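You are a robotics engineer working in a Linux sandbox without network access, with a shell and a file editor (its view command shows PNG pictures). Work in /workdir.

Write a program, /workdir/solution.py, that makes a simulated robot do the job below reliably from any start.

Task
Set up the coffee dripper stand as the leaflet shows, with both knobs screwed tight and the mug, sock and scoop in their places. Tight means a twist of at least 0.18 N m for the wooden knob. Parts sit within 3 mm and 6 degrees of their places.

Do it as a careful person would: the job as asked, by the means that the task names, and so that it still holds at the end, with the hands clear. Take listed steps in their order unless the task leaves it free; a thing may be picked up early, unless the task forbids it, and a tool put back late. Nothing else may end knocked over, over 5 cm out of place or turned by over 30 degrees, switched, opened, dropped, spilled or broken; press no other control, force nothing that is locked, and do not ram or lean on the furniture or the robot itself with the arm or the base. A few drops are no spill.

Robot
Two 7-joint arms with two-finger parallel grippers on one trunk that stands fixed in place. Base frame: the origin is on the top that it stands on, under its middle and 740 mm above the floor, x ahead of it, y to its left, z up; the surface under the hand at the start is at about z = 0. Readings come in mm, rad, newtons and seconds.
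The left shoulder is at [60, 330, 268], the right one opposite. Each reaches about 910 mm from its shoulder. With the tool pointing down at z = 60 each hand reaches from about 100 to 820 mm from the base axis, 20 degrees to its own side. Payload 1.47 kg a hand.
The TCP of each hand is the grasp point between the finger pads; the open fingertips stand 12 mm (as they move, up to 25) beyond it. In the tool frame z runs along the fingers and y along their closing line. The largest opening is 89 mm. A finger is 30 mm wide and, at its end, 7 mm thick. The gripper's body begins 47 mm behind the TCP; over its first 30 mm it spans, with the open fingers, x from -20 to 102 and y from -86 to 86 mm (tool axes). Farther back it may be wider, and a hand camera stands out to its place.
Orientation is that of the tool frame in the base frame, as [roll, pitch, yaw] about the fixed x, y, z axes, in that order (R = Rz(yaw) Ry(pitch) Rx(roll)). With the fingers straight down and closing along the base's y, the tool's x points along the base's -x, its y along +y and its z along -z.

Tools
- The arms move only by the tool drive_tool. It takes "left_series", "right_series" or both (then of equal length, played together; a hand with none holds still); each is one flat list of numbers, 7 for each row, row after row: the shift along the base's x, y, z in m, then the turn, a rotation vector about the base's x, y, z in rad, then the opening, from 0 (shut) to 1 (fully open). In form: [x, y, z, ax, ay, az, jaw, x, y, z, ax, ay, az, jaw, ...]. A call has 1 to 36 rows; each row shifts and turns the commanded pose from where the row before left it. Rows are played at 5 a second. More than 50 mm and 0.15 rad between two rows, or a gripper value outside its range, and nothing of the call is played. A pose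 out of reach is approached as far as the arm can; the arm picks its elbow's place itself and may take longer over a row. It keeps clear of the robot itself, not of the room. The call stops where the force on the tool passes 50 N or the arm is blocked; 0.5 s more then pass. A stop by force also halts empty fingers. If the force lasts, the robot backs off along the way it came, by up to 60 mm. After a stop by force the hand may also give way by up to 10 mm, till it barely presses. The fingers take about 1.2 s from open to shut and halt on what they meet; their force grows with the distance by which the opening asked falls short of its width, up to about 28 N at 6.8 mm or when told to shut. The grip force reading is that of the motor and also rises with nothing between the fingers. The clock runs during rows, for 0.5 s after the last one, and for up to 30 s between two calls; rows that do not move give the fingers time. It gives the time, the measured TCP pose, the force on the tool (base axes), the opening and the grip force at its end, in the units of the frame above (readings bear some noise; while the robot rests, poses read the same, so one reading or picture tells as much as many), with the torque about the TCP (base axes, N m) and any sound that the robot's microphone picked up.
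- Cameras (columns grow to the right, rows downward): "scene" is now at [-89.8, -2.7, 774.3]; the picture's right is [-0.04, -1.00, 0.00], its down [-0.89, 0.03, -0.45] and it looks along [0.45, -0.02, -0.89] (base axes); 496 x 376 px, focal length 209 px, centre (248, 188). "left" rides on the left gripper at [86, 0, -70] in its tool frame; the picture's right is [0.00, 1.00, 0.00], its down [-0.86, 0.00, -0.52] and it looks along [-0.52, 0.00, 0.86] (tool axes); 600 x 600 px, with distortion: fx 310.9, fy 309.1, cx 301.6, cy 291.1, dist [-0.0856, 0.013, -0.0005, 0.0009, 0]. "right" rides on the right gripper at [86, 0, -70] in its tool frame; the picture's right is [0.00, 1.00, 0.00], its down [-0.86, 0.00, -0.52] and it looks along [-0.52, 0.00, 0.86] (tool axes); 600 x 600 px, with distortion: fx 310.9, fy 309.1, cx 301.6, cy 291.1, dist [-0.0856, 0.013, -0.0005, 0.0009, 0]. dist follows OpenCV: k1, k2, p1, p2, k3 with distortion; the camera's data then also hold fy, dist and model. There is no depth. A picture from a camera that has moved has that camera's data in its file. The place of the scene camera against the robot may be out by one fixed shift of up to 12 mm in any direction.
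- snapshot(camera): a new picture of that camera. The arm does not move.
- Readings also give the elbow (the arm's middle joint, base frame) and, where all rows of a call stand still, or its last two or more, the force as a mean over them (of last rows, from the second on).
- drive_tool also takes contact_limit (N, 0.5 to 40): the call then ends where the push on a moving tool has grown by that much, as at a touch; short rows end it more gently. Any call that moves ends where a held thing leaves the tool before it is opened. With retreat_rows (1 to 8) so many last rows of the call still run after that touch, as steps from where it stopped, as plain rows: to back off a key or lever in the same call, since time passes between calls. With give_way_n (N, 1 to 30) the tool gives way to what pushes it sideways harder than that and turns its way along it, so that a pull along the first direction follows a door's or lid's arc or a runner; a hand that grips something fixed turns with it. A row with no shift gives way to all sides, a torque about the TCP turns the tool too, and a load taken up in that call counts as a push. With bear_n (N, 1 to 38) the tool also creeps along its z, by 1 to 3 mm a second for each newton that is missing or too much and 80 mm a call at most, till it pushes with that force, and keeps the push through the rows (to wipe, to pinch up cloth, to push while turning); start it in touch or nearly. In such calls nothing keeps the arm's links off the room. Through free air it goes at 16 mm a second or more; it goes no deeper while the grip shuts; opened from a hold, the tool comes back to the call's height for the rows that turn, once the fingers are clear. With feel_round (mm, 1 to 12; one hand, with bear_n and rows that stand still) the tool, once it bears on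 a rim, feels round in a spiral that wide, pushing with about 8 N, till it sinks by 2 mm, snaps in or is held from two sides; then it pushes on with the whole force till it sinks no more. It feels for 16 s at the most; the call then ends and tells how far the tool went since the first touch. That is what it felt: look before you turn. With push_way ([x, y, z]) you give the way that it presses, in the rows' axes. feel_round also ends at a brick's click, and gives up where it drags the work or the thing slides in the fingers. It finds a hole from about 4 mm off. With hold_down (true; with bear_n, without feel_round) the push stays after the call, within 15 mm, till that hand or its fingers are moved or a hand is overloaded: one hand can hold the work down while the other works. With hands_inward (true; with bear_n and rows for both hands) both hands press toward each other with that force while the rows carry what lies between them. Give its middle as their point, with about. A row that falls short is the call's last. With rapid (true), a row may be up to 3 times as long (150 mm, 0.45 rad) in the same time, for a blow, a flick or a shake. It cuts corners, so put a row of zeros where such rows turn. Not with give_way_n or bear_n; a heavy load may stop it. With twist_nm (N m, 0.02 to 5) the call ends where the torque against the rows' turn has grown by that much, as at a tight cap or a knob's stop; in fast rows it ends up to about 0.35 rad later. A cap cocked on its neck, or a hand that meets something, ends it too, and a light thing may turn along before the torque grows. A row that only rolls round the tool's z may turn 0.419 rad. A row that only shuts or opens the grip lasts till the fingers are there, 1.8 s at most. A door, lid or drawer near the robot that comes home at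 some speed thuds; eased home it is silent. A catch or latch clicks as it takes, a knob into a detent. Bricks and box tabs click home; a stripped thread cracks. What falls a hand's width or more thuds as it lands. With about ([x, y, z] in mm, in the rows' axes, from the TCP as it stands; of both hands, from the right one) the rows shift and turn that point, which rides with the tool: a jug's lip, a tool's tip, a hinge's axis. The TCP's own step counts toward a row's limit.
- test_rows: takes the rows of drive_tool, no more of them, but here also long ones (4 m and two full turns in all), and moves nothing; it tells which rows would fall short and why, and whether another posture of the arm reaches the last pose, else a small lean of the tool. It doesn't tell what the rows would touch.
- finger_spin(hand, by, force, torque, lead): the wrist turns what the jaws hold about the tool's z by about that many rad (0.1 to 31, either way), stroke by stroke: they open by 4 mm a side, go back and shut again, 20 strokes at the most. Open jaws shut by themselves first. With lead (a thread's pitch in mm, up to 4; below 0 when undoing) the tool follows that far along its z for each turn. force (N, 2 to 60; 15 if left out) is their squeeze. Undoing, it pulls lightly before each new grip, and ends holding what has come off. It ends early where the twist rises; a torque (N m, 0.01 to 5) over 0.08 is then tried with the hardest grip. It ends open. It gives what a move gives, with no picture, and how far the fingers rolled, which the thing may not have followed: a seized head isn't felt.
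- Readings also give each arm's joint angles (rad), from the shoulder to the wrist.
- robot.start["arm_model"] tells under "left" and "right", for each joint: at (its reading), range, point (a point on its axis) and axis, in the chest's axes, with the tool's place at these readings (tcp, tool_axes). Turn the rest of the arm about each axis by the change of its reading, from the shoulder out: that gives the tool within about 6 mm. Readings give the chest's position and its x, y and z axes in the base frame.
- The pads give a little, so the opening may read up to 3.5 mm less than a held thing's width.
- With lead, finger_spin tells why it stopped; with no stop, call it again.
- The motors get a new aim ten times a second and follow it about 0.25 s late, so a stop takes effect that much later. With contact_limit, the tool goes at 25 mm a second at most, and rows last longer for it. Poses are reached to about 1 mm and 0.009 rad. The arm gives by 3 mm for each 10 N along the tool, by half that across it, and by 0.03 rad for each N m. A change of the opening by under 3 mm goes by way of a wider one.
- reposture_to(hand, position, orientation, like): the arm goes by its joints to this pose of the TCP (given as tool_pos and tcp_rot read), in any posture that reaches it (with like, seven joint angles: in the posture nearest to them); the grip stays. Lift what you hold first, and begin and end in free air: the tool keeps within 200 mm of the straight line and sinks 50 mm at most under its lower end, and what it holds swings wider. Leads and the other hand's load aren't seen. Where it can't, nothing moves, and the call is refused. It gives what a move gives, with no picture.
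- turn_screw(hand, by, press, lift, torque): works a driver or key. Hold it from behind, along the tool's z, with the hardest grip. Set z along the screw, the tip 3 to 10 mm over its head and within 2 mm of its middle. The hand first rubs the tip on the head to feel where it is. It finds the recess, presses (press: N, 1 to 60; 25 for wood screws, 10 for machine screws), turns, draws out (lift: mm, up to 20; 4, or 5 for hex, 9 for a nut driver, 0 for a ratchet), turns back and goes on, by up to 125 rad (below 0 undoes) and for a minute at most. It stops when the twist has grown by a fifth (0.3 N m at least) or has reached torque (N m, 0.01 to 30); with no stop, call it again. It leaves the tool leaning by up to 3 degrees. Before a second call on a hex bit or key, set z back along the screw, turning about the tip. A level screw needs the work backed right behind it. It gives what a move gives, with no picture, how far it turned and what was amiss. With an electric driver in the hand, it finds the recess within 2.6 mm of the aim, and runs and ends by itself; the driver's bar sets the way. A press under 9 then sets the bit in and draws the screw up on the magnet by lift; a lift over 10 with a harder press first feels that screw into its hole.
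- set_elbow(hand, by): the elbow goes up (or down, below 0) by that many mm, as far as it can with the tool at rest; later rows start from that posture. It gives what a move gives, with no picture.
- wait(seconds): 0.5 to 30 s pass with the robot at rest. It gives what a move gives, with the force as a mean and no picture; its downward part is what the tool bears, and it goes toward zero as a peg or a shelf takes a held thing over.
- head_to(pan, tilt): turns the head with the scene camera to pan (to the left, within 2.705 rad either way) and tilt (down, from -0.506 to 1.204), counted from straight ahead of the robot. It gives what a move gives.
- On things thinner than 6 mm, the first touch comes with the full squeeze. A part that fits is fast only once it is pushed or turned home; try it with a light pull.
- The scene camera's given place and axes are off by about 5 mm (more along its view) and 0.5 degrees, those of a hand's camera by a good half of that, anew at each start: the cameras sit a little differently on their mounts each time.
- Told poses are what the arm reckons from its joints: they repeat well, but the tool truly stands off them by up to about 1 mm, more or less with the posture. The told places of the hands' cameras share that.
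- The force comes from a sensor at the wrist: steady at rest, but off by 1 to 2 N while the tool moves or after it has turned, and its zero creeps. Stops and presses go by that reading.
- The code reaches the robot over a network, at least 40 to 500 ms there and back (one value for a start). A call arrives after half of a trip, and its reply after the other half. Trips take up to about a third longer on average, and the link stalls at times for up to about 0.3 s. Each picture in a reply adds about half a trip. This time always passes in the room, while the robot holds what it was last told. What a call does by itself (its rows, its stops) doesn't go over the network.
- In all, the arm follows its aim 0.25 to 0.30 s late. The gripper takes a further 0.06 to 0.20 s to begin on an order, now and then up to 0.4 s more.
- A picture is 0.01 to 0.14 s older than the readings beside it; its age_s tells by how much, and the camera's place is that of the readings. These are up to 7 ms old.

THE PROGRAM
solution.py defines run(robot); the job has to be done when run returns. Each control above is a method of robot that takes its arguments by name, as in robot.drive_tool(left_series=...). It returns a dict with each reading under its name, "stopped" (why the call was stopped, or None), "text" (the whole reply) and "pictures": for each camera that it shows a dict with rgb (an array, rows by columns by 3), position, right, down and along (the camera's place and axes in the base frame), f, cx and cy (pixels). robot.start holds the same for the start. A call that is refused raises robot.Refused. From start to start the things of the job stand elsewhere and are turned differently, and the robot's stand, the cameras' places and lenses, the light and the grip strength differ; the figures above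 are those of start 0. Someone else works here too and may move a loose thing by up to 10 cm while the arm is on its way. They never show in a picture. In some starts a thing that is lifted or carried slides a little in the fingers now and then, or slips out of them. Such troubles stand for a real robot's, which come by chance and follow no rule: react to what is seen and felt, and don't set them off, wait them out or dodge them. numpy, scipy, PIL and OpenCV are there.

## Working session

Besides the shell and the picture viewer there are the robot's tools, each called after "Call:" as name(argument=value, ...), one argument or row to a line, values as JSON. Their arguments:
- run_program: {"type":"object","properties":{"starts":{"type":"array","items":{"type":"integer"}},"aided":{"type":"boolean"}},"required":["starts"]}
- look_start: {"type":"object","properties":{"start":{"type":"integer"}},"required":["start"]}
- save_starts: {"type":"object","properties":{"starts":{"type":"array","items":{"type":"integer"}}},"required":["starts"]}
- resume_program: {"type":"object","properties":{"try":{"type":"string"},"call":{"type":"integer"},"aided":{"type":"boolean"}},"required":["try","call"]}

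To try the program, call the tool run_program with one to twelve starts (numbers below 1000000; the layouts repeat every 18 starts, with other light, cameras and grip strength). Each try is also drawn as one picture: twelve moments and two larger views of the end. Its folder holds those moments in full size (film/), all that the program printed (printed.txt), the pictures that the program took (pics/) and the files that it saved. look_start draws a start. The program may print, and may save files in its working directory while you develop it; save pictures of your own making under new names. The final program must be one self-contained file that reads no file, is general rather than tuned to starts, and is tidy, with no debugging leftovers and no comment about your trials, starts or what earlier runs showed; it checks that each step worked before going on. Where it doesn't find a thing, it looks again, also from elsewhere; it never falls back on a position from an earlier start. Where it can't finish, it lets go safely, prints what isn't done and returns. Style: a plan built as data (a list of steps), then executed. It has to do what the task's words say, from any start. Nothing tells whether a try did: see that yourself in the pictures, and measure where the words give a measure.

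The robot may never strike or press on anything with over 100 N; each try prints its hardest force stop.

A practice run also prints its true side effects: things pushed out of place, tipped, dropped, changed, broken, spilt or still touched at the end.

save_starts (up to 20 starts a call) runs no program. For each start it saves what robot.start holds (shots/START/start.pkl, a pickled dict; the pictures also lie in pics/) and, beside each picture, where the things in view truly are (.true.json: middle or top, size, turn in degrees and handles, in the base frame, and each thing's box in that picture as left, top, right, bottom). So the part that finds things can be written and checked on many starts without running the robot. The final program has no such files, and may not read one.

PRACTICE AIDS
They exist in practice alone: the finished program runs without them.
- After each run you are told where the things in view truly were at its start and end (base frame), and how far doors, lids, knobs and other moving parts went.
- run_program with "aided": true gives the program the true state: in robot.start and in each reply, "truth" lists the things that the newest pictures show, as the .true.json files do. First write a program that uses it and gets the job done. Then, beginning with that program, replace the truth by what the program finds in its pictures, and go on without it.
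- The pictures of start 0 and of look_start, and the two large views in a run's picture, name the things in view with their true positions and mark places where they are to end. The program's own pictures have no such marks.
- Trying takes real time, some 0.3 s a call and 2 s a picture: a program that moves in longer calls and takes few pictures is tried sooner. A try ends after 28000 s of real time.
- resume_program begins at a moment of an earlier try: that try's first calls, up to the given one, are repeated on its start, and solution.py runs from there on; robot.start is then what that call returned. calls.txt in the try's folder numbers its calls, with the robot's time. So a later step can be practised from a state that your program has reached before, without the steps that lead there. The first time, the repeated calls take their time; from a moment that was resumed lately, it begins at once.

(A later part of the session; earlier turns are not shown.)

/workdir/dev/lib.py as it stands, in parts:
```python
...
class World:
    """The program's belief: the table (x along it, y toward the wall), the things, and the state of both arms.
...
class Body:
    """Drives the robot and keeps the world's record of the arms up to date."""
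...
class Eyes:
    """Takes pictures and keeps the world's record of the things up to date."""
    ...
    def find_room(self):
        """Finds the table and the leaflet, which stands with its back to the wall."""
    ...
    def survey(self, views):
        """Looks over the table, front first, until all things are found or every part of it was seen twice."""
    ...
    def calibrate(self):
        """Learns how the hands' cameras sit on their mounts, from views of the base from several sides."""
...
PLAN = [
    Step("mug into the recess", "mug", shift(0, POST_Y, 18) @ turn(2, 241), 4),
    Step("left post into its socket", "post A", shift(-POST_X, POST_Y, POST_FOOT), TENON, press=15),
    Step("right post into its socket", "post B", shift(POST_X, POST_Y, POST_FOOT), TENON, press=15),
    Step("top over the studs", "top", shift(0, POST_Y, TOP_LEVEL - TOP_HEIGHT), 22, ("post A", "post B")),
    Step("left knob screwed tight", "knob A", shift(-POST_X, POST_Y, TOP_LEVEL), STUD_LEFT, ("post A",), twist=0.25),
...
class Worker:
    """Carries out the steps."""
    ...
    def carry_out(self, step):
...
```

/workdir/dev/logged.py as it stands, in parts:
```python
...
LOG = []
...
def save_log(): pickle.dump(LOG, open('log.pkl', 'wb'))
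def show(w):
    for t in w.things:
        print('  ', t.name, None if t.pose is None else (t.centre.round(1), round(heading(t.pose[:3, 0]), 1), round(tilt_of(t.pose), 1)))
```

```bash
cd /workdir; cat src/64_fit.py src/66_eyes.py
```

```text
# ------------------------------------------------------------------------------------------- measuring by the edges

def spread(sideways, upward, tilt, yaw):
    """How far a pose may be off, in mm and degrees, as six standard deviations in base axes."""
    return np.array([sideways, sideways, upward, *np.radians((tilt, tilt, yaw))])


LYING_FLAT, LYING_LOOSELY = spread(20, 0.2, 0.1, 20), spread(20, 3, 6, 20)
HELD, SEATED, STANDING_FAST = spread(4, 4, 5, 5), spread(3, 3, 3, 8), spread(1.5, 0.4, 0.4, 2)
MOUNT_SPREAD, VIEW_SPREAD = spread(2, 2, 0.25, 0.25), spread(0.6, 0.6, 0.12, 0.12)
WIDE_SEARCH, NARROW_SEARCH = (14, 10, 7, 4, 3, 2.5), (5, 3.5, 2.5, 2.5)


def sight_blocked(world, view, thing, points):
    """Which points near a thing's outline are hidden by something else, or lie against something of its colour."""
    rays = points - view.eye
    distance, blocked = norm(rays, axis=1), np.zeros(len(points), bool)
    for other in world.located():
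        pose = view.pose_of(other)
        near = norm(np.cross(apply(pose, other.shape.centre) - view.eye, rays), axis=1) < other.shape.radius * distance
        if other is not thing and near.any():
            hit = other.shape.first_hit(apply(inverse(pose), view.eye), rays[near] @ pose[:3, :3])
            alike = other.shape.colours[0] == thing.shape.colours[0]
            blocked[near] |= hit < (np.inf if alike else 1 - 4 / distance[near])
    column, row = np.clip(view.project(points).round().astype(int), 0, view.size - 1).T
    behind = np.flatnonzero(view.hidden[row, column] & ~blocked)
    for pose, solid in view.robot if len(behind) else ():
        enter, leave = solid.crossing(apply(inverse(pose), view.eye), rays[behind] @ pose[:3, :3])
        blocked[behind] |= (enter < leave) & (leave > 0) & (enter < 1.01)
    return blocked


def outline(world, view, thing):
    """Points on the edges of a thing that a view shows, in the thing's frame, with their outward steps and colours."""
    shape, pose = thing.shape, view.pose_of(thing)
    eye = apply(inverse(pose), view.eye)
    shown = np.flatnonzero((shape.edge_faces @ np.r_[eye, 1]).prod(1) < 0)
    starts, ends = np.swapaxes(shape.edge_ends[shown], 0, 1)
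    middles = (starts + ends) / 2 - eye
    counts = norm(np.cross(ends - starts, middles), axis=1) / (middles ** 2).sum(1) * view.focal[0] / 2.5
    marks = np.arange(0.5, counts.sum(), max(1.0, counts.sum() / 500))
    which = np.searchsorted(np.cumsum(counts), marks)
    edge, along = shown[which], (ends - starts)[which]
    points = starts[which] + along * ((np.cumsum(counts)[which] - marks) / counts[which])[:, None]
    outward = unit(np.cross(along, points - eye))
    outward *= (np.sign((outward * shape.edge_away[edge]).sum(1)) * norm(points - eye, axis=1) / view.focal[0])[:, None]
    hit = shape.first_hit(eye, points + outward - eye)
    keep = np.where(shape.edge_is_rim[edge], hit > 1 - 1.5 / norm(points - eye, axis=1), np.isinf(hit))
    keep &= view.frames(view.project(apply(pose, points)), 6)
    for side in (2.5, -2.5):
        keep[keep] = ~sight_blocked(world, view, thing, apply(pose, (points + side * outward)[keep]))
    return points[keep], outward[keep], shape.edge_colours[edge][keep]


def edge_offsets(view, pixels, normals, colours, reach):
    """How far outward along each normal the picture shows the edge of that colour, and how clearly (0 to 1)."""
    offsets = np.arange(-reach - 4, reach + 4.1, 0.5)
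    lines = pixels[:, None] + offsets[:, None] * normals[:, None]
    sideways = normals[:, None, ::-1] * (1, -1)
    rgb = sum(view.sample(view.rgb, lines + k * sideways) for k in (-1, 0, 1)) / 3
    like = np.zeros(lines.shape[:2])
    for colour in set(colours):
        like[colours == colour] = view.sample(view.like(colour), lines[colours == colour])
    slope = ndimage.gaussian_filter1d(rgb, 1.5, axis=1, order=1)
    slope = norm(slope - 0.6 * slope.mean(2, keepdims=True), axis=2)
    contrast = slope / (ndimage.uniform_filter1d(rgb.mean(2), 7, axis=1) + 20)
    like = ndimage.uniform_filter1d(like, 4, axis=1)
    middle, before, after = slope[:, 8:-8], slope[:, 7:-9], slope[:, 9:-7]
    clarity = (contrast / (contrast + 0.025))[:, 8:-8] * (0.25 + 0.75 * like[:, 4:-12]) * (1 - 0.4 * like[:, 13:-3])
    clarity *= (middle >= before) & (middle > after)
    best = np.arange(len(pixels)), (clarity * (1 - 0.35 * (offsets[8:-8] / reach) ** 2)).argmax(1)
    bend = np.minimum(before[best] + after[best] - 2 * middle[best], -1e-6)
    return offsets[8:-8][best[1]] + 0.25 * np.clip((before[best] - after[best]) / bend, -1, 1), clarity[best]


def edge_equations(world, view, thing, reach):
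    """Misses in pixels, their clarity, and how they change with a twist of the thing and with one of the camera."""
    local, outward, colours = outline(world, view, thing)
    if len(local) < 5:
        return None
    pose = view.pose_of(thing)
    points = apply(pose, local)
    pixels = view.project(points)
    jacobian = np.stack([view.project(points + 0.1 * axis) - pixels for axis in (X, Y, Z)], 2) * 10
    outward = outward @ pose[:3, :3].T
    along = np.einsum("nij,nj->ni", jacobian, np.cross(outward, points - view.eye))
    normals = unit(along[:, ::-1] * (1, -1))
    normals *= np.sign(np.einsum("ni,nij,nj->n", normals, jacobian, outward))[:, None]
    misses, clarity = edge_offsets(view, pixels, normals, colours, reach)
    gain = np.einsum("ni,nij->nj", normals, jacobian)
    by_thing = np.c_[gain @ pose[:3, :3], np.cross(local - thing.shape.centre, gain @ pose[:3, :3])]
    by_camera = -np.c_[gain @ view.pose[:3, :3], np.cross(points - view.eye, gain) @ view.pose[:3, :3]]
    return misses, clarity, by_thing, by_camera


def fit(world, views, spreads, reaches=WIDE_SEARCH, calibrate=False):
    """Moves things, and a little the cameras, until their outlines lie on the edges in the views.

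    spreads maps each thing to how far its pose may be off. Gives, for each thing, the share of its visible outline
    that lies on an edge and the number of points that were tried.
    """
    cameras = sorted({view.camera for view in views}) if calibrate else []
    slots = {key: np.arange(6) + 6 * index for index, key in enumerate([*spreads, *views, *cameras])}
    state, prior = np.zeros(6 * len(slots)), np.zeros((6 * len(slots),) * 2)
    first_poses = {thing: thing.pose @ shift(*thing.shape.centre) for thing in spreads}
    for thing, deviations in spreads.items():
        whiten = np.kron(np.eye(2), thing.pose[:3, :3]) / deviations[:, None]
        prior[np.ix_(slots[thing], slots[thing])] = whiten.T @ whiten
    for view in views:
        state[slots[view]], prior[slots[view], slots[view]] = view.own, VIEW_SPREAD ** -2
        if calibrate:
            state[slots[view.camera]], prior[slots[view.camera], slots[view.camera]] = view.mount, MOUNT_SPREAD ** -2
    for reach in reaches:
        rows, misses, clarity, owners = [np.zeros((0, len(state)))], [], [], []
        for view, thing in itertools.product(views, spreads):
            found = edge_equations(world, view, thing, reach)
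            if found:
                rows.append(np.zeros((len(found[0]), len(state))))
                rows[-1][:, slots[thing]], rows[-1][:, slots[view]] = found[2:]
                if calibrate:
                    rows[-1][:, slots[view.camera]] = found[3]
                misses, clarity, owners = misses + list(found[0]), clarity + list(found[1]), owners + [thing] * len(found[0])
        rows, misses, clarity, step = np.concatenate(rows), np.array(misses), np.array(clarity), np.zeros(len(state))
        for scale in np.geomspace(reach / 2, max(reach / 6, 0.5), 4):
            weights = np.clip(3 * clarity - 0.3, 0, 1) / (1 + ((misses - rows @ step) / scale) ** 2) ** 1.5 / max(scale, 0.8) ** 2
            step = np.linalg.solve(rows.T * weights @ rows + prior, rows.T @ (weights * misses) - prior @ state)
        state = state + step
        for thing, pose in first_poses.items():
            world.put(thing, pose @ from_twist(state[slots[thing]]) @ shift(*-thing.shape.centre))
        for view in views:
            view.own = state[slots[view]]
            if calibrate:
                view.mount[:] = state[slots[view.camera]]
            view.update()
    on_edge = (np.abs(misses - rows @ step) < 1.2) & (clarity > 0.15)
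    return {thing: (on_edge[own].sum() / max(own.sum(), 1), own.sum())
            for thing in spreads for own in [np.array([owner is thing for owner in owners], bool)]}


# ---------------------------------------------------------------------------------------------------------- looking

HEAD_PANS, HEAD_TILT = (-2.2, -1.1, 0.0, 1.1, 2.2), 1.2
TALLEST_LOOSE_THING = 115.0
SURVEY_TARGETS = [(x, y, 0) for y in (-150, 170) for x in (-360, 0, 360)]
FROM_HIGH_ABOVE = [(elevation, distance) for distance in (450, 380, 520) for elevation in (80, 65, 50)]
FROM_ABOVE = [(elevation, distance) for distance in (240, 300, 380) for elevation in (75, 60, 45)]
FROM_THE_SIDE = [(elevation, distance) for distance in (220, 280, 350) for elevation in (25, 38, 12, 52)]


def viewing_pose(target, azimuth, elevation, distance, roll):
    """The tool pose from which the hand's camera sees a target a little above the fingers."""
    facing = shift(*target) @ turn(2, azimuth) @ turn(1, 90 - elevation) @ shift(z=distance) @ turn(0, 180)
    return facing @ turn(2, roll) @ turn(0, -15) @ inverse(CAMERA_IN_TOOL)


def hidden_share(world, hand, eye, points, sought):
    """The share of some points that the other arm, the trunk or things other than those sought hide from an eye."""
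    rays, balls = points - eye, world.arm_balls(OTHER[hand])
    along = np.clip((balls[:, :3] - eye) @ rays.T / (rays ** 2).sum(1), 0, 1)
    hidden = (norm(eye + along[..., None] * rays - balls[:, None, :3], axis=2) < balls[:, 3:] + 2).any(0)
    for solid in TRUNK + COLUMNS:
        enter, leave = solid.crossing(eye, rays)
        hidden |= (enter < leave) & (leave > 0) & (enter < 1)
    for thing in world.located():
        near = norm(np.cross(thing.centre - eye, unit(rays)), axis=1).min() < thing.shape.radius
        if near and thing not in sought:
            hidden |= thing.shape.first_hit(apply(inverse(thing.pose), eye), rays @ thing.pose[:3, :3]) < 0.99
    return hidden.mean()


def viewpoints(world, hand, points, stances, sought=(), earlier=()):
    """A few (cost, hand, posture) from which a hand sees some points.

    stances lists (elevation, distance) in order of preference. The line of sight should differ from the earlier ones.
    """
    target, mover = points.mean(0), Mover(world, hand, world.opening[hand], slack=TRAVEL_SLACK + 4)
    poses, costs = [], []
    for (rank, (elevation, distance)), azimuth in itertools.product(enumerate(stances), range(0, 360, 20)):
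        sight = direction(azimuth, elevation)
        rolled = np.array([viewing_pose(target, azimuth, elevation, distance, roll) for roll in range(0, 360, 45)])
        reach = norm(rolled[:, :3, 3] - 240 * rolled[:, :3, 2] - SHOULDER[hand], axis=1)
        rolled = rolled[(reach > 270) & (reach < 680)]
        rolled = rolled[mover.hand_room(rolled) >= 0] if len(rolled) else rolled
        if len(rolled):
            sameness = max([abs(sight @ unit(view.eye - target)) for view in earlier], default=0)
            cost = 0.12 * rank + 8 * max(sameness - 0.55, 0)
            cost += 6 * hidden_share(world, hand, target + distance * sight, points, sought)
            poses += list(rolled)
            costs += [cost] * len(rolled)
    effort = [np.dot(gap(world.tool[hand], pose), (1 / 900, 1 / 200)) + 0.5 * max(pose[2, 2] + 0.3, 0)
              + 0.4 * max(unit(SHOULDER[hand] - pose[:3, 3]) @ pose[:3, 2], 0) for pose in poses]
    found = []
    for index in np.argsort(np.add(costs, effort))[:150]:
        joints, strain = mover.ranked_postures(poses[index])
        if len(joints):
            found.append((costs[index] + 0.6 * strain[0], hand, joints[0]))
        if len(found) >= 12:
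            break
    return found


def landmarks_of(thing):
    return apply(thing.pose, thing.shape.dots[:24])


def looseness(thing):
    return LYING_LOOSELY if thing.shape in (SOCK, SCOOP) or 3 < tilt_of(thing.pose) < 87 else LYING_FLAT


def is_borne_out(support, least=0.55):
    share, count = support
    return share >= least and count >= 15


class Eyes:
    """Takes pictures and keeps the world's record of the things up to date."""

    def __init__(self, body):
        self.body, self.world = body, body.world
        self.mounts = {camera: np.zeros(6) for camera in ("scene", *HANDS)}

    def picture(self, camera):
        reply = self.body.call("snapshot", camera=camera)
        return View(camera, reply["pictures"][camera], self.world, self.mounts[camera])

    def look(self, points, stances, sought=(), earlier=(), hands=HANDS):
        """Takes a picture of some points with whichever free hand gets the better view."""
        return self.picture(self.body.travel([option for hand in hands if not self.world.load_of(hand)
                                              for option in viewpoints(self.world, hand, points, stances, sought, earlier)]))

    def find_room(self):
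        """Finds the table and the leaflet, which stands with its back to the wall."""
        world, leaflet, views = self.world, self.world["leaflet"], []
        for pan in HEAD_PANS:
            self.body.call("head_to", pan=pan, tilt=HEAD_TILT)
            views.append(self.picture("scene"))
        world.table = find_table(views)
        views += [self.picture(hand) for hand in HANDS]
        evidence = SheetEvidence(world, views, leaflet)
        for _, pose in evidence.best_poses(LEAFLET.starts):
            leaflet.pose = pose if evidence.judge(pose)[0] > 0.2 else None
        if world.table[:3, 1] @ (-X if leaflet.pose is None else leaflet.pose[:3, 1]) < 0:
            world.table = world.table @ turn(2, 180)
        return views[-2:]

    def search(self, thing, views, rests):
        """Looks for a thing in some views; tells whether it was found."""
        evidence = Evidence(self.world, views, thing)
        found = evidence.best_poses(rests)
        poses = [pose for score, pose in found if score > 0.6 * found[0][0] and evidence.judge(pose)[0] > 0.25]
        if not self.choose(thing, views, poses):
            thing.pose = None
        return thing.pose is not None

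    def choose(self, thing, views, poses):
        """Fits a thing from each of some poses and from their lookalikes, and keeps what the edges bear out best."""
        results, own = [], [view.own for view in views]
        for pose in [pose @ change for pose in poses for change in [np.eye(4)] + thing.shape.lookalikes]:
            self.world.put(thing, pose)
            support = fit(self.world, views, {thing: HELD if thing.holder else looseness(thing)})[thing]
            results.append((support[0] * support[1] ** 0.25, support, thing.pose))
            for view, twist in zip(views, own):
                view.own = twist
                view.update()
        results = [result for result in results if is_borne_out(result[1], 0.5)]
        if results:
            self.world.put(thing, max(results, key=lambda result: result[0])[2])
        return bool(results)

    def survey(self, views):
        """Looks over the table, front first, until all things are found or every part of it was seen twice."""
        world, targets = self.world, apply(self.world.table, SURVEY_TARGETS)
        world.floor = TALLEST_LOOSE_THING
        for count, target in enumerate([*targets, *targets]):
            try:
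                views.append(self.look(target + ring(150, 0, count=8), FROM_HIGH_ABOVE,
                                       earlier=views[-len(targets):][:1] if count >= len(targets) else ()))
            except Trouble:
                continue
            if count >= 2:
                missing = [thing for thing in world.things if thing.pose is None and thing.shape is not LEAFLET]
                if all([self.search(thing, views, thing.shape.starts) for thing in missing]):
                    break
        world.floor = 0.0

    def calibrate(self):
        """Learns how the hands' cameras sit on their mounts, from views of the base from several sides."""
        base, views = self.world["base"], []
        for hand in HANDS:
            for stances in (FROM_ABOVE, FROM_ABOVE[::-1], FROM_ABOVE):
                views.append(self.look(landmarks_of(base), stances, [base], views[-2:], [hand]))
        self.choose(base, views, [base.pose])
        seen = [thing for thing in self.world.located() if norm(thing.centre - base.centre) < 300]
        fit(self.world, views, {thing: looseness(thing) for thing in seen}, calibrate=True)

    def find_again(self, thing, views=()):
        """Looks for a thing that is not where it was: in the views at hand, round its last place, then everywhere."""
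        riders = [part for part in self.world.things if part.seat is not None] if thing.shape is BASE else []
        around, views = np.r_[thing.centre[:2], 0] + ring(130, 0, count=8), list(views)
        for part in [thing, *riders]:
            part.pose = None
        thing.seat = None
        for _ in range(3):
            if views and self.search(thing, views, thing.shape.rests + thing.shape.starts[len(thing.shape.rests):]):
                return
            views.append(self.look(around, FROM_HIGH_ABOVE, earlier=views))
        self.survey(views)
        if thing.pose is None:
            raise Trouble(f"the {thing.name} is nowhere to be seen")

    def confirm(self, thing, views):
        """Measures a thing in fresh views, and finds it and its neighbours again if they have been moved."""
        before = thing.pose
        neighbours = [other for other in self.world.located() if other is not thing and other.seat is None
                      and not other.holder and other.shape is not LEAFLET and norm(other.centre - thing.centre) < 220]
        missing = [other for other in neighbours if self.is_gone(other, views)]
        if not self.choose(thing, views, [before]):
            self.world.put(thing, before)
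            missing.insert(0, thing)
        for other in missing:
            self.find_again(other, views)
        return not missing

    def is_gone(self, thing, views):
        share, seen = Evidence(self.world, views, thing).judge(thing.pose)
        return seen > 0.6 and share < -0.1

    def inspect(self, thing, hands=HANDS):
        """Takes a close look at a thing, wherever it is by now."""
        for _ in range(3):
            if thing.pose is None:
                self.survey([])
            if thing.pose is None:
                break
            if self.confirm(thing, [self.look(landmarks_of(thing), FROM_ABOVE, [thing], hands=hands)]):
                return
        raise Trouble(f"the {thing.name} cannot be made out")

    def measure_load(self, thing, landmarks, point):
        """Measures a held thing against the things that it is to meet at a point, from two sides and from its own hand."""
        world, hand = self.world, thing.holder
        points = np.r_[point + ring(14, 2, count=6), sorted(apply(thing.pose, thing.shape.dots[:60]),
                                                            key=lambda dot: norm(dot - point))[:12:2]]
        views = [self.picture(hand)]
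        for _ in range(2):
            views.append(self.look(points, FROM_THE_SIDE, [thing], views[1:], [OTHER[hand]]))
        spreads = {thing: HELD, **{landmark: STANDING_FAST for landmark in landmarks}}
        before = {part: part.pose for part in spreads}
        support = fit(world, views, spreads)
        print("   support", {part.name: (round(float(a), 2), int(b)) for part, (a, b) in support.items()})
        return views
```

```bash
cd /workdir; cat src/70_planner.py src/80_work.py; cat dev/data.py dev/mock.py dev/diag.py dev/logged.py dev/r_survey.py
```

```text
# ------------------------------------------------------------------------------------- choosing how to carry a thing

APPROACH = 55.0
LIFTS = (25.0, 45.0, 70.0, 100.0, 130.0, 170.0)
LEG_COST, USUAL_STRAIN = 3.0, 1.0


@dataclass(eq=False)
class Place:
    """A pose in which a thing can be left, and how far it has to rise from there to be free of everything."""
    pose: np.ndarray
    on_base: bool = False
    final: bool = False
    lift: float = None


@dataclass
class Stance:
    """An arm's postures at a place: drawn back along its fingers, at the grasp, and with the thing lifted."""
    strain: float
    backed: np.ndarray
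    gripping: np.ndarray
    lifted: np.ndarray


@dataclass
class Leg:
    """One carry of a thing, by one hand in one grasp."""
    hand: str
    grasp: Grasp
    start: Place
    end: Place


class Planner:
    """Finds the fewest and easiest carries that bring a thing to one of its goals, by way of other places if need be."""

    def __init__(self, world, thing, avoided=()):
        self.world, self.thing, self.movers = world, thing, {}
        self.grasps = [grasp for grasp in thing.shape.grasps if self.suits(grasp)]
        if thing.holder:
            opening = world.opening[thing.holder]
            self.grasps.insert(0, Grasp(inverse(thing.in_tool), opening, min(opening + 16, FULL_OPENING), 0.0))
        self.keys = list(itertools.product(HANDS, self.grasps))
        self.key_costs = np.array([LEG_COST + grasp.cost + 1.5 * sum(hand == h and grasp is g for h, g in avoided)
                                   for hand, grasp in self.keys])

    def suits(self, grasp):
        """Whether the open hand gets round the thing itself."""
        balls = np.r_[finger_balls(grasp.opening), palm_balls(grasp.opening)]
        points = np.array([apply(grasp.pose @ shift(z=-back), balls[:, :3]) for back in (0, 12, 24)])
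        return (self.thing.shape.distance(points) - balls[:, 3]).min() > 1

    def mover(self, hand, opening):
        if (hand, opening) not in self.movers:
            self.movers[hand, opening] = Mover(self.world, hand, opening, self.thing, seating=True, alone=True)
        return self.movers[hand, opening]

    def free_lift(self, pose):
        balls = self.thing.shape.balls
        room = self.mover("left", 0).room(np.array([apply(raised(pose, lift), balls[:, :3]) for lift in LIFTS]), balls[:, 3])
        return next((lift for lift, left in zip(LIFTS, room) if left > 8), LIFTS[1])

    def guesses(self, place):
        """For each key at a place: what it costs the hand to get in there, and a guess at the arm's strain."""
        place.lift = self.free_lift(place.pose)
        tools, openings = np.array([place.pose @ grasp.pose for grasp in self.grasps]), np.array([g.opening for g in self.grasps])
        cost = np.zeros(len(tools))
        for opening in set(openings):
            rows, mover = openings == opening, self.mover("left", opening)
            room = np.min([mover.hand_room(poses) for poses in (
                tools[rows], tools[rows] @ shift(z=-APPROACH / 2), tools[rows] @ shift(z=-APPROACH),
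                raised(tools[rows], place.lift / 2), raised(tools[rows], place.lift))], axis=0)
            cost[rows] = np.where(room >= 0, 0.8 * (mover.hand_room(raised(tools[rows], 6)) < 5), np.inf)
        reach = np.array([norm(tools[:, :3, 3] - 247 * tools[:, :3, 2] - SHOULDER[hand], axis=1) for hand in HANDS])
        strain = np.where((reach > 120) & (reach < 715), USUAL_STRAIN + ((reach - 470) / 300) ** 2, np.inf)
        return np.tile(cost, 2), strain.ravel()

    def stance(self, hand, grasp, place):
        tool, mover = place.pose @ grasp.pose, self.mover(hand, grasp.opening)
        candidates, strains = mover.ranked_postures(tool)
        for joints, strain in list(zip(candidates, strains))[:24:6]:
            ways = [follow(hand, joints, [end]) for end in (tool @ shift(z=-APPROACH), raised(tool, place.lift))]
            if all(way is not None and limit_margin(way).min() > 0.1 and mover.arm_room(way).min() >= 0 for way in ways):
                ends = np.array([ways[0][-1], ways[1][-1]])
                cramped = np.maximum(12 - mover.arm_room(ends), 0).sum() / 12 + 4 * max(0.3 - limit_margin(ends).min(), 0)
                return Stance(strain + cramped, ends[0], joints, ends[1])
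        return None

    def first_leg(self, places):
        """The first carry of the best way from where the thing is to a final one of the places, or None."""
        places = [Place(self.thing.pose), *places]
        (squeezes, strains), checked = np.swapaxes([self.guesses(place) for place in places], 0, 1), set()
        if self.thing.holder:
            squeezes[0] = 0
            strains[0] = [0 if hand == self.thing.holder and grasp is self.grasps[0] else np.inf for hand, grasp in self.keys]
            checked = {(0, key) for key in range(len(self.keys))}
        for _ in range(600):
            legs = cheapest_legs(squeezes + strains, self.key_costs, [place.final for place in places])
            if legs is None:
                break
            unchecked = [(row, key) for start, key, end in legs for row in (end, start) if (row, key) not in checked]
            if not unchecked:
                start, key, end = legs[0]
                return Leg(*self.keys[key], places[start], places[end])
            row, key = unchecked[0]
            stance = self.stance(*self.keys[key], places[row])
            strains[row, key] = stance.strain if stance else np.inf
            checked.add((row, key))
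        return None

    def resting_places(self, count=3):
        """Ways to put the thing down on a few free spots of the table."""
        world, shape = self.world, self.thing.shape
        spots = np.array([(x, y, 30.0) for x in range(-100, 700, 30) for y in range(-450, 600, 30)])
        spots = spots[world.inside_table(spots) > shape.radius + 30]
        solids = [(thing.pose, thing.shape) for thing in world.located() if thing is not self.thing]
        solids += [(np.eye(4), solid) for solid in TRUNK + COLUMNS]
        room = np.min([solid.distance(apply(inverse(pose), spots)) for pose, solid in solids], axis=0) - shape.radius
        awkward = np.max([np.abs(norm(spots - SHOULDER[hand], axis=1) - 560) for hand in HANDS], axis=0)
        merit, places = np.where(room > 12, np.minimum(room, 90) - awkward / 4, -np.inf), []
        for _ in range(count):
            if np.isfinite(merit.max()):
                spot = spots[merit.argmax()]
                merit[norm(spots - spot, axis=1) < 130] = -np.inf
                places += [Place(on_table(*spot[:2], yaw) @ shift(*-apply(rest, shape.centre)[:2]) @ rest)
                           for rest in shape.rests for yaw in range(0, 360, 45)]
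        return places


def cheapest_legs(costs, key_costs, finals, most=3):
    """The cheapest list of (start row, key, end row) from row 0 to a final row; costs has a column for each key."""
    totals = np.r_[0.0, np.full(len(costs) - 1, np.inf)]
    ways, best = [[] for _ in costs], (np.inf, None)
    for _ in range(most):
        picked = totals[:, None] + costs
        starts, placed = picked.argmin(0), picked.min(0) + key_costs + costs
        totals, keys = placed.min(1), placed.argmin(1)
        totals[0] = np.inf
        ways = [ways[starts[key]] + [(starts[key], key, row)] for row, key in enumerate(keys)]
        best = min([best] + [(totals[row], ways[row]) for row in np.flatnonzero(finals)], key=lambda entry: entry[0])
    return best[1]


# ---------------------------------------------------------------------------------------------------------- the job

@dataclass
class Step:
    """One step of the leaflet: a part, its seat in the base's frame, and how deep it goes into or over its support."""
    title: str
    part: str
    seat: np.ndarray
    depth: float
    supports: tuple = ()
    press: float = 0.0
    twist: float = 0.0


POST_FOOT = BASE_HEIGHT - TENON
TOP_LEVEL = POST_FOOT + SHOULDER_HEIGHT + TOP_HEIGHT
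STUD_LEFT = STUD_TIP - SHOULDER_HEIGHT - TOP_HEIGHT
PLAN = [
    Step("mug into the recess", "mug", shift(0, POST_Y, 18) @ turn(2, 241), 4),
    Step("left post into its socket", "post A", shift(-POST_X, POST_Y, POST_FOOT), TENON, press=15),
    Step("right post into its socket", "post B", shift(POST_X, POST_Y, POST_FOOT), TENON, press=15),
    Step("top over the studs", "top", shift(0, POST_Y, TOP_LEVEL - TOP_HEIGHT), 22, ("post A", "post B")),
    Step("left knob screwed tight", "knob A", shift(-POST_X, POST_Y, TOP_LEVEL), STUD_LEFT, ("post A",), twist=0.25),
    Step("right knob screwed tight", "knob B", shift(POST_X, POST_Y, TOP_LEVEL), STUD_LEFT, ("post B",), twist=0.25),
    Step("sock into the top", "sock", shift(0, POST_Y, TOP_LEVEL), 80, ("top",)),
    Step("scoop into its hole", "scoop", shift(*SCOOP_HOLE, 4), 18),
]
SEATS = {step.part: step.seat for step in PLAN}


class Worker:
    """Carries out the steps."""

    def __init__(self, body, eyes):
        self.body, self.eyes, self.world = body, eyes, body.world
        self.avoided = []

    def goal(self, step):
        """Where the part belongs: its seat on the base, following its supports as they truly stand."""
        base = self.world["base"].pose
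        if not step.supports:
            return base @ step.seat
        level = np.array([0, 0, TOP_LEVEL])
        due = np.array([SEATS[name][:3, 3] * (1, 1, 0) + level for name in step.supports])
        true = np.array([apply(self.world[name].seat @ inverse(SEATS[name]), point) for name, point in zip(step.supports, due)])
        return base @ shift(*(true - due).mean(0)[:2]) @ step.seat @ turn(2, heading(true[-1] - true[0]))

    def next_leg(self, step):
        thing, goal = self.world[step.part], self.goal(step)
        twins = [turn(2, yaw) for yaw in range(0, 360, 30)] if thing.shape.spins else thing.shape.twins
        places = [Place(goal @ twin, on_base=True, final=True) for twin in twins]
        planner = Planner(self.world, thing, self.avoided)
        leg = planner.first_leg(places)
        if leg is None:
            if thing.shape is SCOOP:
                places += [Place(goal @ turn(2, yaw), on_base=True) for yaw in range(15, 360, 15)]
            leg = planner.first_leg(places + planner.resting_places())
        if leg is None:
            raise Trouble(f"no way was found to carry the {thing.name}")
        return leg

    def take_stance(self, thing, hand, grasp, place, posture):
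        """Brings an arm to one of its postures at a place, with the other arm out of the way."""
        planner = Planner(self.world, thing)
        place.lift = planner.free_lift(place.pose)
        stance = planner.stance(hand, grasp, place)
        if stance is None:
            raise Trouble(f"the {hand} arm cannot work there with the {thing.name}")
        needed = [stance.backed, stance.gripping, stance.lifted]
        self.body.reach(hand, getattr(stance, posture), needed)
        self.world.booked[hand] = needed

    def pick(self, thing, leg):
        body, hand, grasp = self.body, leg.hand, leg.grasp
        body.set_opening(hand, grasp.opening)
        self.take_stance(thing, hand, grasp, leg.start, "backed")
        self.world.booked[hand] = []
        if not self.eyes.confirm(thing, [self.eyes.picture(hand)]) or max(gap(thing.pose, leg.start.pose)) > 8:
            raise Trouble(f"the {thing.name} has moved")
        tool = thing.pose @ grasp.pose
        body.glide(hand, tool @ shift(z=-40))
        body.settle(hand, tool @ shift(z=-40), 0.5)
        if body.glide(hand, tool, contact_limit=4):
            body.glide(hand, self.world.tool[hand] @ shift(z=-1.5))
        if gap(self.world.tool[hand], tool)[0] < 4.5:
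            body.set_opening(hand, 0)
        if abs(self.world.opening[hand] - grasp.width) > 4.5:
            self.avoided.append((hand, grasp))
            self.let_go(hand, grasp.opening)
            raise Trouble(f"the fingers did not close on the {thing.name} as they should")
        in_tool = inverse(self.world.tool[hand]) @ thing.pose
        thing.holder, thing.seat = hand, None
        thing.in_tool = shift(y=-apply(in_tool, grasp.pose[:3, 3])[1]) @ in_tool
        body.glide(hand, raised(self.world.tool[hand], leg.start.lift), step=10)
        body.check_hold(hand)

    def let_go(self, hand, opening):
        load = self.world.load_of(hand)
        if load:
            load.holder = None
        self.body.set_opening(hand, opening)
        self.body.glide(hand, self.world.tool[hand] @ shift(z=-APPROACH), step=10)
        self.world.booked[hand] = []

    def place(self, step, leg):
        world, body, thing, hand = self.world, self.body, self.world[step.part], leg.hand
        twin = inverse(self.goal(step)) @ leg.end.pose
        self.take_stance(thing, hand, Grasp(inverse(thing.in_tool), leg.grasp.width, leg.grasp.opening, 0), leg.end, "lifted")
        landmarks = [world[name] for name in ("base", *step.supports)] if leg.end.on_base else []
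        depth = step.depth if leg.end.on_base else 0
        meeting = apply(world[step.supports[0]].pose, (0, 0, STUD_TIP)) if step.twist and landmarks else (
            leg.end.pose[:3, 3] + Z * (0 if thing.shape is SOCK else depth))
        self.eyes.measure_load(thing, landmarks, meeting)
        goal = self.goal(step) @ twin if leg.end.on_base else leg.end.pose
        tool = goal @ inverse(thing.in_tool)
        print("   correction", (difference(world.tool[hand], raised(tool, leg.end.lift)) * (1, 1, 1, 57, 57, 57)).round(2))
        body.glide(hand, raised(tool, leg.end.lift), raised(tool, depth + 4))
        body.settle(hand, raised(tool, depth + 4))
        stopped = body.glide(hand, raised(tool, -4), step=4, contact_limit=4)
        print("   touch", stopped, difference(tool, world.tool[hand])[:3].round(2), body.readings[hand + "_force"])
        if step.press and leg.end.final:
            body.play(hand, [np.zeros(6)] * 6, bear_n=step.press, push_way=[0, 0, -1])
            print("   pressed", difference(tool, world.tool[hand])[:3].round(2), body.readings["text"][-300:])
        if step.twist and leg.end.final:
            self.screw(hand, step)
        thing.holder = None
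        thing.pose = goal @ (inverse(twin) if leg.end.final else np.eye(4))
        thing.seat = inverse(world["base"].pose) @ thing.pose if leg.end.on_base else None
        self.let_go(hand, leg.grasp.opening)

    def screw(self, hand, step):
        for _ in range(5):
            reply = self.body.call("finger_spin", hand=hand, by=20.0, force=15, torque=step.twist, lead=1.0)
            print("   spin", reply["stopped"], reply[hand + "_tool_pos"], reply[hand + "_joint angles"], reply["text"])
            self.body.jaw[hand] = None
            if "twist" in reply["text"] or "torque" in (reply["stopped"] or ""):
                break

    def carry_out(self, step):
        thing = self.world[step.part]
        for _ in range(8):
            try:
                if not thing.holder:
                    self.eyes.inspect(thing)
                leg = self.next_leg(step)
                print("  leg", thing.name, leg.hand, "final" if leg.end.final else "via", self.body.readings["clock"])
                if not thing.holder:
                    self.pick(thing, leg)
                self.place(step, leg)
                if leg.end.final:
                    return True
            except Trouble as trouble:
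                print(f"{step.title}: {trouble}")
                self.world.booked = {hand: [] for hand in HANDS}
        return False
import sys,glob,json; sys.path.insert(0,'/workdir/dev')
from viz import *
from lib import *
np.set_printoptions(precision=2,suppress=True,linewidth=170)
def truths(layout):
    T={}
    items=[t for c in ['scene','left','right'] for t in json.load(open(f'/workdir/shots/{layout}/pics/000_{c}.true.json'))['things']]
    for f in glob.glob('/workdir/runs/0[01][09]_start*/log.pkl'):
        if int(f.split('start')[1].split('/')[0])%18==layout and f.split('/')[3][:3] in('009','010'):
            for l in pickle.load(open(f,'rb')): items+=l['truth'] or []
    for t in items: T[(t['name'],round(t['centre'][0]/8),round(t['centre'][1]/8))]=t
    out=[]
    for t in T.values():
        if not any(o['name']==t['name'] and norm(np.subtract(o['centre'],t['centre']))<5 for o in out): out.append(t)
    return out
if __name__=='__main__':
    A={l:truths(l) for l in range(18)}
    pickle.dump(A,open('/workdir/dev/truth.pkl','wb'))
    for l in A: print(l,len(A[l]),[(t['name'],t['centre'],t['yaw']) for t in A[l] if t['name'] in('leaflet','clay beaker','scoop block')])
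TRUTH=pickle.load(open('/workdir/dev/truth.pkl','rb'))
class FakeRobot:
    def __init__(s,st): s.start=st
def world_at(state,w=None):
    w=w or World(); Body(FakeRobot(state),w); return w
def mounts(): return {c:np.zeros(6) for c in ('scene','left','right')}
def views_of(run,sel=None,M=None):
    M=M or mounts(); out=[]
    for i,l in enumerate(load(run)):
        if sel and not sel(i,l): continue
        out.append(View(l['cam'],l['pic'],world_at(l['state']),M[l['cam']]))
    return out
PANS=sorted([f.split('/')[3] for f in glob.glob('/workdir/runs/009_*/log.pkl')+glob.glob('/workdir/runs/010_*/log.pkl')])
def layout(r): return int(r.split('start')[1])%18
NAMES={'dripper base':BASE,'dripper post':POST,'dripper top':TOP,'enamel mug':MUG,'cotton coffee sock':SOCK,'coffee scoop':SCOOP,'wooden knob':KNOB,'scoop block':BLOCK,'leaflet':LEAFLET,'clay beaker':BEAKER}
def true_poses(t):
    """candidate poses for a truth entry"""
    s=NAMES[t['name']]; c=np.array(t['centre']); yaw=t['yaw']; tilt=t['tilt']
    if s is POST and tilt>45: Rs=[turn(2,yaw)@turn(0,-90)]
    elif s is SCOOP and tilt>45: Rs=[turn(2,yaw)@turn(0,tilt)]
    elif s is SOCK and tilt>45:
        Rs=[turn(2,yaw-heading(r[:3,0]))@r for r in s.rests[:2]]
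    else: Rs=[turn(2,yaw)]
    cen=s.centre if s is not LEAFLET else np.array([0,0,133.])
    return [make_pose(c-R[:3,:3]@cen,R[:3,:3]) for R in Rs]
def true_world(truth,table=None):
    w=World(); w.table=table
    for t in truth:
        s=NAMES[t['name']]; th=next((x for x in w.things if x.shape is s and x.pose is None),None)
        if th: th.pose=true_poses(t)[0]
    return w
def overlay(w,v,things,size=400,zoom=None,at=None,reach=3):
    pts=[];
    for th in things:
        l,o,c=outline(w,v,th); pts.append(v.project(apply(v.pose_of(th),l)))
    allp=np.concatenate(pts)
    if not len(allp): return np.zeros((size,size,3),np.uint8)
    lo,hi=allp.min(0)-10,allp.max(0)+10; c=(lo+hi)/2 if at is None else v.project(np.array(at,float)); k=zoom or size/max(hi-lo)
    A=np.array([[k,0,size/2-k*c[0]],[0,k,size/2-k*c[1]]])
    g=np.clip(v.rgb*min(3,110/np.median(v.rgb)),0,255).astype(np.uint8)
    im=cv2.warpAffine(g,A,(size,size),flags=cv2.INTER_CUBIC)
    for p in allp: cv2.circle(im,tuple(((A@np.r_[p,1])*16).astype(int)),12,(0,255,0),-1,cv2.LINE_AA,4)
    return im
def logged_world(l):
    w=World(); w.table=l.get('table')
    for t in w.things:
        if 'things' in l: t.pose,t.holder,t.in_tool,t.seat=l['things'][t.name]
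    return world_at(l['state'],w)
def logged_views(L,idx,M=None,table=None):
    M=M or mounts(); out=[]
    for i in idx:
        w=logged_world(L[i])
        if table is not None: w.table=table
        out.append(View(L[i]['cam'],L[i]['pic'],w,M[L[i]['cam']]))
    return out
class Mock:
    class Refused(Exception): pass
    def __init__(s,state,verbose=False):
        s.q={h:np.array(state[h+'_joint angles']) for h in HANDS}; s.o={h:state[h+'_opening'] for h in HANDS}; s.v=verbose; s.hops=[]; s.clock=0.; s.width={h:0. for h in HANDS}
        s.start=s.reply()
    def reply(s):
        r={'stopped':None,'text':'','clock':s.clock}
        for h in HANDS:
            P=tool_pose(h,s.q[h]); r[h+'_tool_pos']=P[:3,3].tolist(); r[h+'_tcp_rot']=roll_pitch_yaw(P); r[h+'_joint angles']=s.q[h].tolist(); r[h+'_opening']=s.o[h]; r[h+'_force']=[0,0,0]; r[h+'_torque']=[0,0,0]
        return r
    def reposture_to(s,hand,position,orientation,like):
        if s.v: print('   hop',hand,s.q[hand],'->',np.array(like),np.round(position))
        s.hops.append((hand,s.q[hand],np.array(like),s.q[OTHER[hand]])); s.clock+=1.2+np.abs(s.q[hand]-like).max(); s.q[hand]=np.array(like); return s.reply()
    def drive_tool(s,**k):
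        for h in HANDS:
            if h+'_series' in k:
                rows=np.reshape(k[h+'_series'],(-1,7)); P=tool_pose(h,s.q[h]); Ps=[]
                for r in rows: P=make_pose(P[:3,3]+r[:3]*1000,Rotation.from_rotvec(r[3:6]).as_matrix()@P[:3,:3]); Ps.append(P)
                q=follow(h,s.q[h],Ps+[P])
                assert q is not None,'cannot follow'
                s.q[h]=q[-1]; s.o[h]=max(rows[-1,6]*FULL_OPENING,s.width[h]); s.clock+=.2*len(rows)+.8
        return s.reply()
    def head_to(s,**k): return s.reply()
def draw(w,eye,at,size=520,f=520,extra=()):
    """painter's render of the belief"""
    eye=np.array(eye,float); z=unit(np.array(at,float)-eye); x=unit(np.cross(z,Z if abs(z[2])<.98 else X)); y=np.cross(z,x)
    def pr(P): d=P-eye; return np.c_[d@x,d@y]/np.maximum(d@z,1)[:,None]*f+size/2
    im=np.full((size,size,3),235,np.uint8); items=[]
    col={'red wood':(170,80,30),'light wood':(215,170,110),'brass':(220,200,0),'clay':(160,90,80),'cloth':(225,215,170),'blue':(40,80,200),'paper':(250,250,220)}
    cv2.fillPoly(im,[pr(apply(w.table,square(1,0)*np.r_[TABLE_HALF,0])).astype(np.int32)],(150,150,150))
    for t in w.located(): items+=[(apply(t.pose,s.corners),col[c]) for s,c in zip(t.shape.solids,t.shape.colours)]
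    for P,s in robot_bodies(w,'x'): items.append((apply(P,s.corners),(250,250,255) if np.allclose(P,np.eye(4)) else (70,70,80)))
    items+=list(extra)
    for P,c in sorted(items,key=lambda i:-norm(i[0].mean(0)-eye)):
        if ((P-eye)@z).min()<20: continue
        h=cv2.convexHull(pr(P).astype(np.int32)); cv2.fillPoly(im,[h],c); cv2.polylines(im,[h],True,(0,0,0),1)
    return im
from data import *
import lib,time,sys,os,traceback,warnings; warnings.simplefilter('ignore')
TAB=pickle.load(open('/workdir/dev/tables.pkl','rb'))
def setup(lay,run=None,verbose=False):
    r=run or [p for p in PANS if layout(p)==lay][0]; L=load(r)
    w=true_world(TRUTH[lay],TAB[r])
    EXTRA={12:{'leaflet':(-133,404,84)},14:{'leaflet':(-339,182,146)},15:{'leaflet':(-249,14,136),'block':(0,396,135),'knob B':(98,438,0)},5:{'beaker':(-12,-142,0)}}
    for n,p in EXTRA.get(lay,{}).items(): w[n].pose=on_table(*p)
    s=w['sock']
    if tilt_of(s.pose)<10 and w['beaker'].pose is None and s.pose[2,3]>85: w['beaker'].pose=on_table(*s.pose[:2,3])
    if tilt_of(s.pose)>45:
        V=views_of(r,lambda i,l:i in(1,2,5,6)); ev=Evidence(w,V,s); t=[t for t in TRUTH[lay] if NAMES[t['name']] is SOCK][0]
        P=[raised(p,-apply(p,SOCK.corners)[:,2].min()) for p in true_poses(t)]; s.pose=P[np.argmax(ev.score(np.array(P)))]
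    for t in w.located():
        if t.shape is not LEAFLET and not(t.shape is SOCK): t.pose=raised(t.pose,-apply(t.pose,t.shape.corners)[:,2].min())
    if w.table[:3,1]@w['leaflet'].pose[:3,1]<0: w.table=w.table@turn(2,180)
    m=Mock(L[0]['state'],verbose); body=Body(m,w); eyes=Eyes(body)
    class V:
        def __init__(s,h): s.eye=(w.tool[h]@CAMERA_IN_TOOL)[:3,3]; s.camera=h; m.pics.append((h,s.eye))
    m.pics=[]; eyes.picture=V; eyes.confirm=lambda t,v:True; eyes.choose=lambda *a:True
    lib.fit=lambda w,v,s,*a,**k:{t:(1,100) for t in s}
    wk=Worker(body,eyes); op=wk.pick
    def pick(t,leg):
        m.width[leg.hand]=leg.grasp.width
        try: op(t,leg)
        finally: pass
    wk.pick=pick; lg=wk.let_go
    def let_go(h,o): m.width[h]=0; lg(h,o)
    wk.let_go=let_go; wk.screw=lambda *a:None
    m.ims=[]
    if os.environ.get('DBG'):
        def init(self,*a):
            Exception.__init__(self,*a)
            if len(m.ims)<2:
                sys.stderr.write(str(a)+' '+' > '.join(f.name for f in traceback.extract_stack()[1:-1])+'\n'); c=w['base'].centre; m.ims+=[draw(w,c+(0,0,1300),c,400,400),draw(w,c+(900,-300,600),c,400,400)]
                pickle.dump((w,m.q),open(f'/tmp/fail{lay}.pkl','wb'))
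        Trouble.__init__=init
    return w,m,body,eyes,wk
if __name__=='__main__':
    import io,contextlib; IM=[]
    for lay in map(int,sys.argv[1:]):
        w,m,body,eyes,wk=setup(lay); t0=time.time(); out=[]
        missing=[t.name for t in w.things if t.pose is None]
        try: eyes.calibrate()
        except Trouble as e: out.append('CAL '+str(e))
        for st in PLAN:
            b=io.StringIO(); t=time.time(); n=len(m.hops)
            if w[st.part].pose is None: continue
            with contextlib.redirect_stdout(b): ok=wk.carry_out(st)
            ls=b.getvalue().split('\n'); legs=''.join(l.split()[-3][0] for l in ls if l.startswith('  leg')); tr=sorted({l.split(': ',1)[1] for l in ls if l.startswith(st.title)})
            out.append(f"{st.part}:{legs}/{len(m.hops)-n}h/{time.time()-t:.0f}s"+('' if ok else ' FAIL')+(str(tr) if tr else ''))
            if not ok and st.part not in('sock','scoop'): break
        print(lay,missing or '',' '.join(out),'| sim %.0f cpu %.0f'%(m.clock,time.time()-t0),flush=True); IM+=m.ims
    if IM: tile(IM,4)
from mock import *
def at_step(lay,k):
    w,m,body,eyes,wk=setup(lay)
    for st in PLAN[:k]: w[st.part].seat=st.seat; w[st.part].pose=w['base'].pose@st.seat
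    return w,m,body,eyes,wk
def diag(lay,k):
    w,m,body,eyes,wk=at_step(lay,k); st=PLAN[k]; t=w[st.part]; P=Planner(w,t); print('--',lay,t.name,t.centre.round(),'base',w['base'].centre.round(),heading(w['base'].pose[:3,0]).round(),'grasps',len(P.grasps),'of',len(t.shape.grasps))
    for name,pl in [('src',Place(t.pose))]+[('goal',Place(wk.goal(st)@tw)) for tw in t.shape.twins]:
        g=sum(P.guesses(pl)); s=''
        for i,(h,gr) in enumerate(P.keys):
            if i==len(P.grasps): s+=' | '
            if not np.isfinite(g[i]): s+='.'
            else: x=P.stance(h,gr,pl); s+='x' if x is None else str(min(9,int(x.strain)))
        print(name.ljust(5),s,pl.lift)
    c=w['base'].centre; return [draw(w,c+(0,0,1000),c,400,400)]
if __name__=='__main__':
    ims=[]
    for a in sys.argv[1:]: ims+=diag(*map(int,a.split(',')))
    tile(ims,4)
import pickle, time, traceback
np.set_printoptions(precision=2, suppress=True, linewidth=170)
LOG = []
_picture = Eyes.picture
def _logged(self, camera):
    reply = self.body.call("snapshot", camera=camera)
    w = self.world
    LOG.append(dict(cam=camera, pic=reply["pictures"][camera], truth=reply.get("truth"), tag='', table=w.table, mounts={k: v.copy() for k, v in self.mounts.items()},
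                    things={t.name: (t.pose, t.holder, t.in_tool, t.seat) for t in w.things},
                    state={k: v for k, v in self.body.readings.items() if k not in ("pictures", "arm_model", "truth")}))
    return View(camera, reply["pictures"][camera], self.world, self.mounts[camera])
Eyes.picture = _logged
def save_log(): pickle.dump(LOG, open('log.pkl', 'wb'))
def show(w):
    for t in w.things:
        print('  ', t.name, None if t.pose is None else (t.centre.round(1), round(heading(t.pose[:3, 0]), 1), round(tilt_of(t.pose), 1)))
def run(robot):
    w = World(); body = Body(robot, w); eyes = Eyes(body); t0 = time.process_time()
    try:
        views = eyes.find_room(); print('room', body.readings['clock'], time.process_time() - t0)
        eyes.survey(views); print('survey', len(views), body.readings['clock'], time.process_time() - t0); show(w)
        r = eyes.calibrate(); print('cal', body.readings['clock'], time.process_time() - t0, {t.name: (round(a, 2), int(b)) for t, (a, b) in r.items()}); print(eyes.mounts); show(w)
    except Exception:
        traceback.print_exc()
    save_log()
```

View /workdir/start0/pics/000_scene.png

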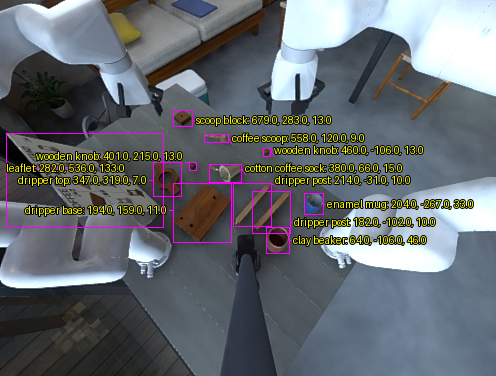

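```bash
cd /workdir; cat build.py dev/viz.py; cat > dev/r_full.py <<'EOF'
def run(robot):
    w = World(); body = Body(robot, w); eyes = Eyes(body); t0 = time.process_time()
    def stamp(s): print('##', s, 'clock %.0f cpu %.0f pics %d' % (body.readings['clock'], time.process_time() - t0, len(LOG)))
    try:
        views = eyes.find_room(); stamp('room')
        eyes.survey(views); stamp('survey')
        eyes.calibrate(); stamp('cal'); show(w)
        wk = Worker(body, eyes)
        for st in PLAN:
            ok = wk.carry_out(st); stamp(st.title + ' ' + str(ok))
            if not ok: break
    except Exception:
        traceback.print_exc()
    save_log()
EOF
python3 build.py; python3 build.py logged r_full
```

```text
import glob,sys
s=''.join(open(f).read() for f in sorted(glob.glob('/workdir/src/*.py')))
open('/workdir/dev/lib.py','w').write(s)
if len(sys.argv)>1 and sys.argv[1]=='final': open('/workdir/solution.py','w').write(s)
elif len(sys.argv)>1 and sys.argv[1]!='lib': open('/workdir/solution.py','w').write(s+'\n\n'+''.join(open(f'/workdir/dev/{a}.py').read() for a in sys.argv[1:]))
import numpy as np,cv2,pickle
def project(pic,P):
    d=np.asarray(P,float)-pic['position']; z=d@pic['along']; x=d@pic['right']/z; y=d@pic['down']/z
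    r2=x*x+y*y
    if 'dist' in pic:
        k1,k2,p1,p2,k3=pic['dist']; k=1+r2*(k1+r2*(k2+r2*k3))
        x,y=x*k+2*p1*x*y+p2*(r2+2*x*x),y*k+p1*(r2+2*y*y)+2*p2*x*y
    uv=np.stack([pic['f']*x+pic['cx'],pic.get('fy',pic['f'])*y+pic['cy']],-1)
    uv[(z<=1)|(r2>4)]=-1e4
    return uv
def ortho(pic,o,ex,ey,xr,yr,s,grid=0,col=(0,255,255)):
    xs=np.arange(xr[0],xr[1],1/s); ys=np.arange(yr[1],yr[0],-1/s)
    X,Y=np.meshgrid(xs,ys); P=np.array(o,float)+X[...,None]*np.array(ex)+Y[...,None]*np.array(ey)
    uv=project(pic,P).astype(np.float32)
    im=cv2.remap(pic['rgb'],uv[...,0],uv[...,1],cv2.INTER_CUBIC)
    if grid:
        ov=im.copy()
        for x in np.arange(np.ceil(xr[0]/grid)*grid,xr[1],grid):
            c=int(round((x-xr[0])*s)); cv2.line(ov,(c,0),(c,im.shape[0]),col,1)
        for y in np.arange(np.ceil(yr[0]/grid)*grid,yr[1],grid):
            c=int(round((yr[1]-y)*s)); cv2.line(ov,(0,c),(im.shape[1],c),col,1)
        im=cv2.addWeighted(im,.72,ov,.28,0)
        for x in np.arange(np.ceil(xr[0]/grid)*grid,xr[1],grid):
            cv2.putText(im,'%d'%x,(int((x-xr[0])*s)+1,10),0,.33,(255,255,0))
        for y in np.arange(np.ceil(yr[0]/grid)*grid,yr[1],grid):
            cv2.putText(im,'%d'%y,(0,int((yr[1]-y)*s)-1),0,.33,(255,255,0))
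    return im
def tile(ims,cols,out='/workdir/pics/m.png'):
    h=max(i.shape[0] for i in ims);w=max(i.shape[1] for i in ims);rows=(len(ims)+cols-1)//cols
    M=np.zeros((rows*h,cols*w,3),np.uint8)
    for k,i in enumerate(ims): M[k//cols*h:k//cols*h+i.shape[0],k%cols*w:k%cols*w+i.shape[1]]=i
    cv2.imwrite(out,M[...,::-1])
def load(r): return pickle.load(open(f'/workdir/runs/{r}/log.pkl','rb'))
```

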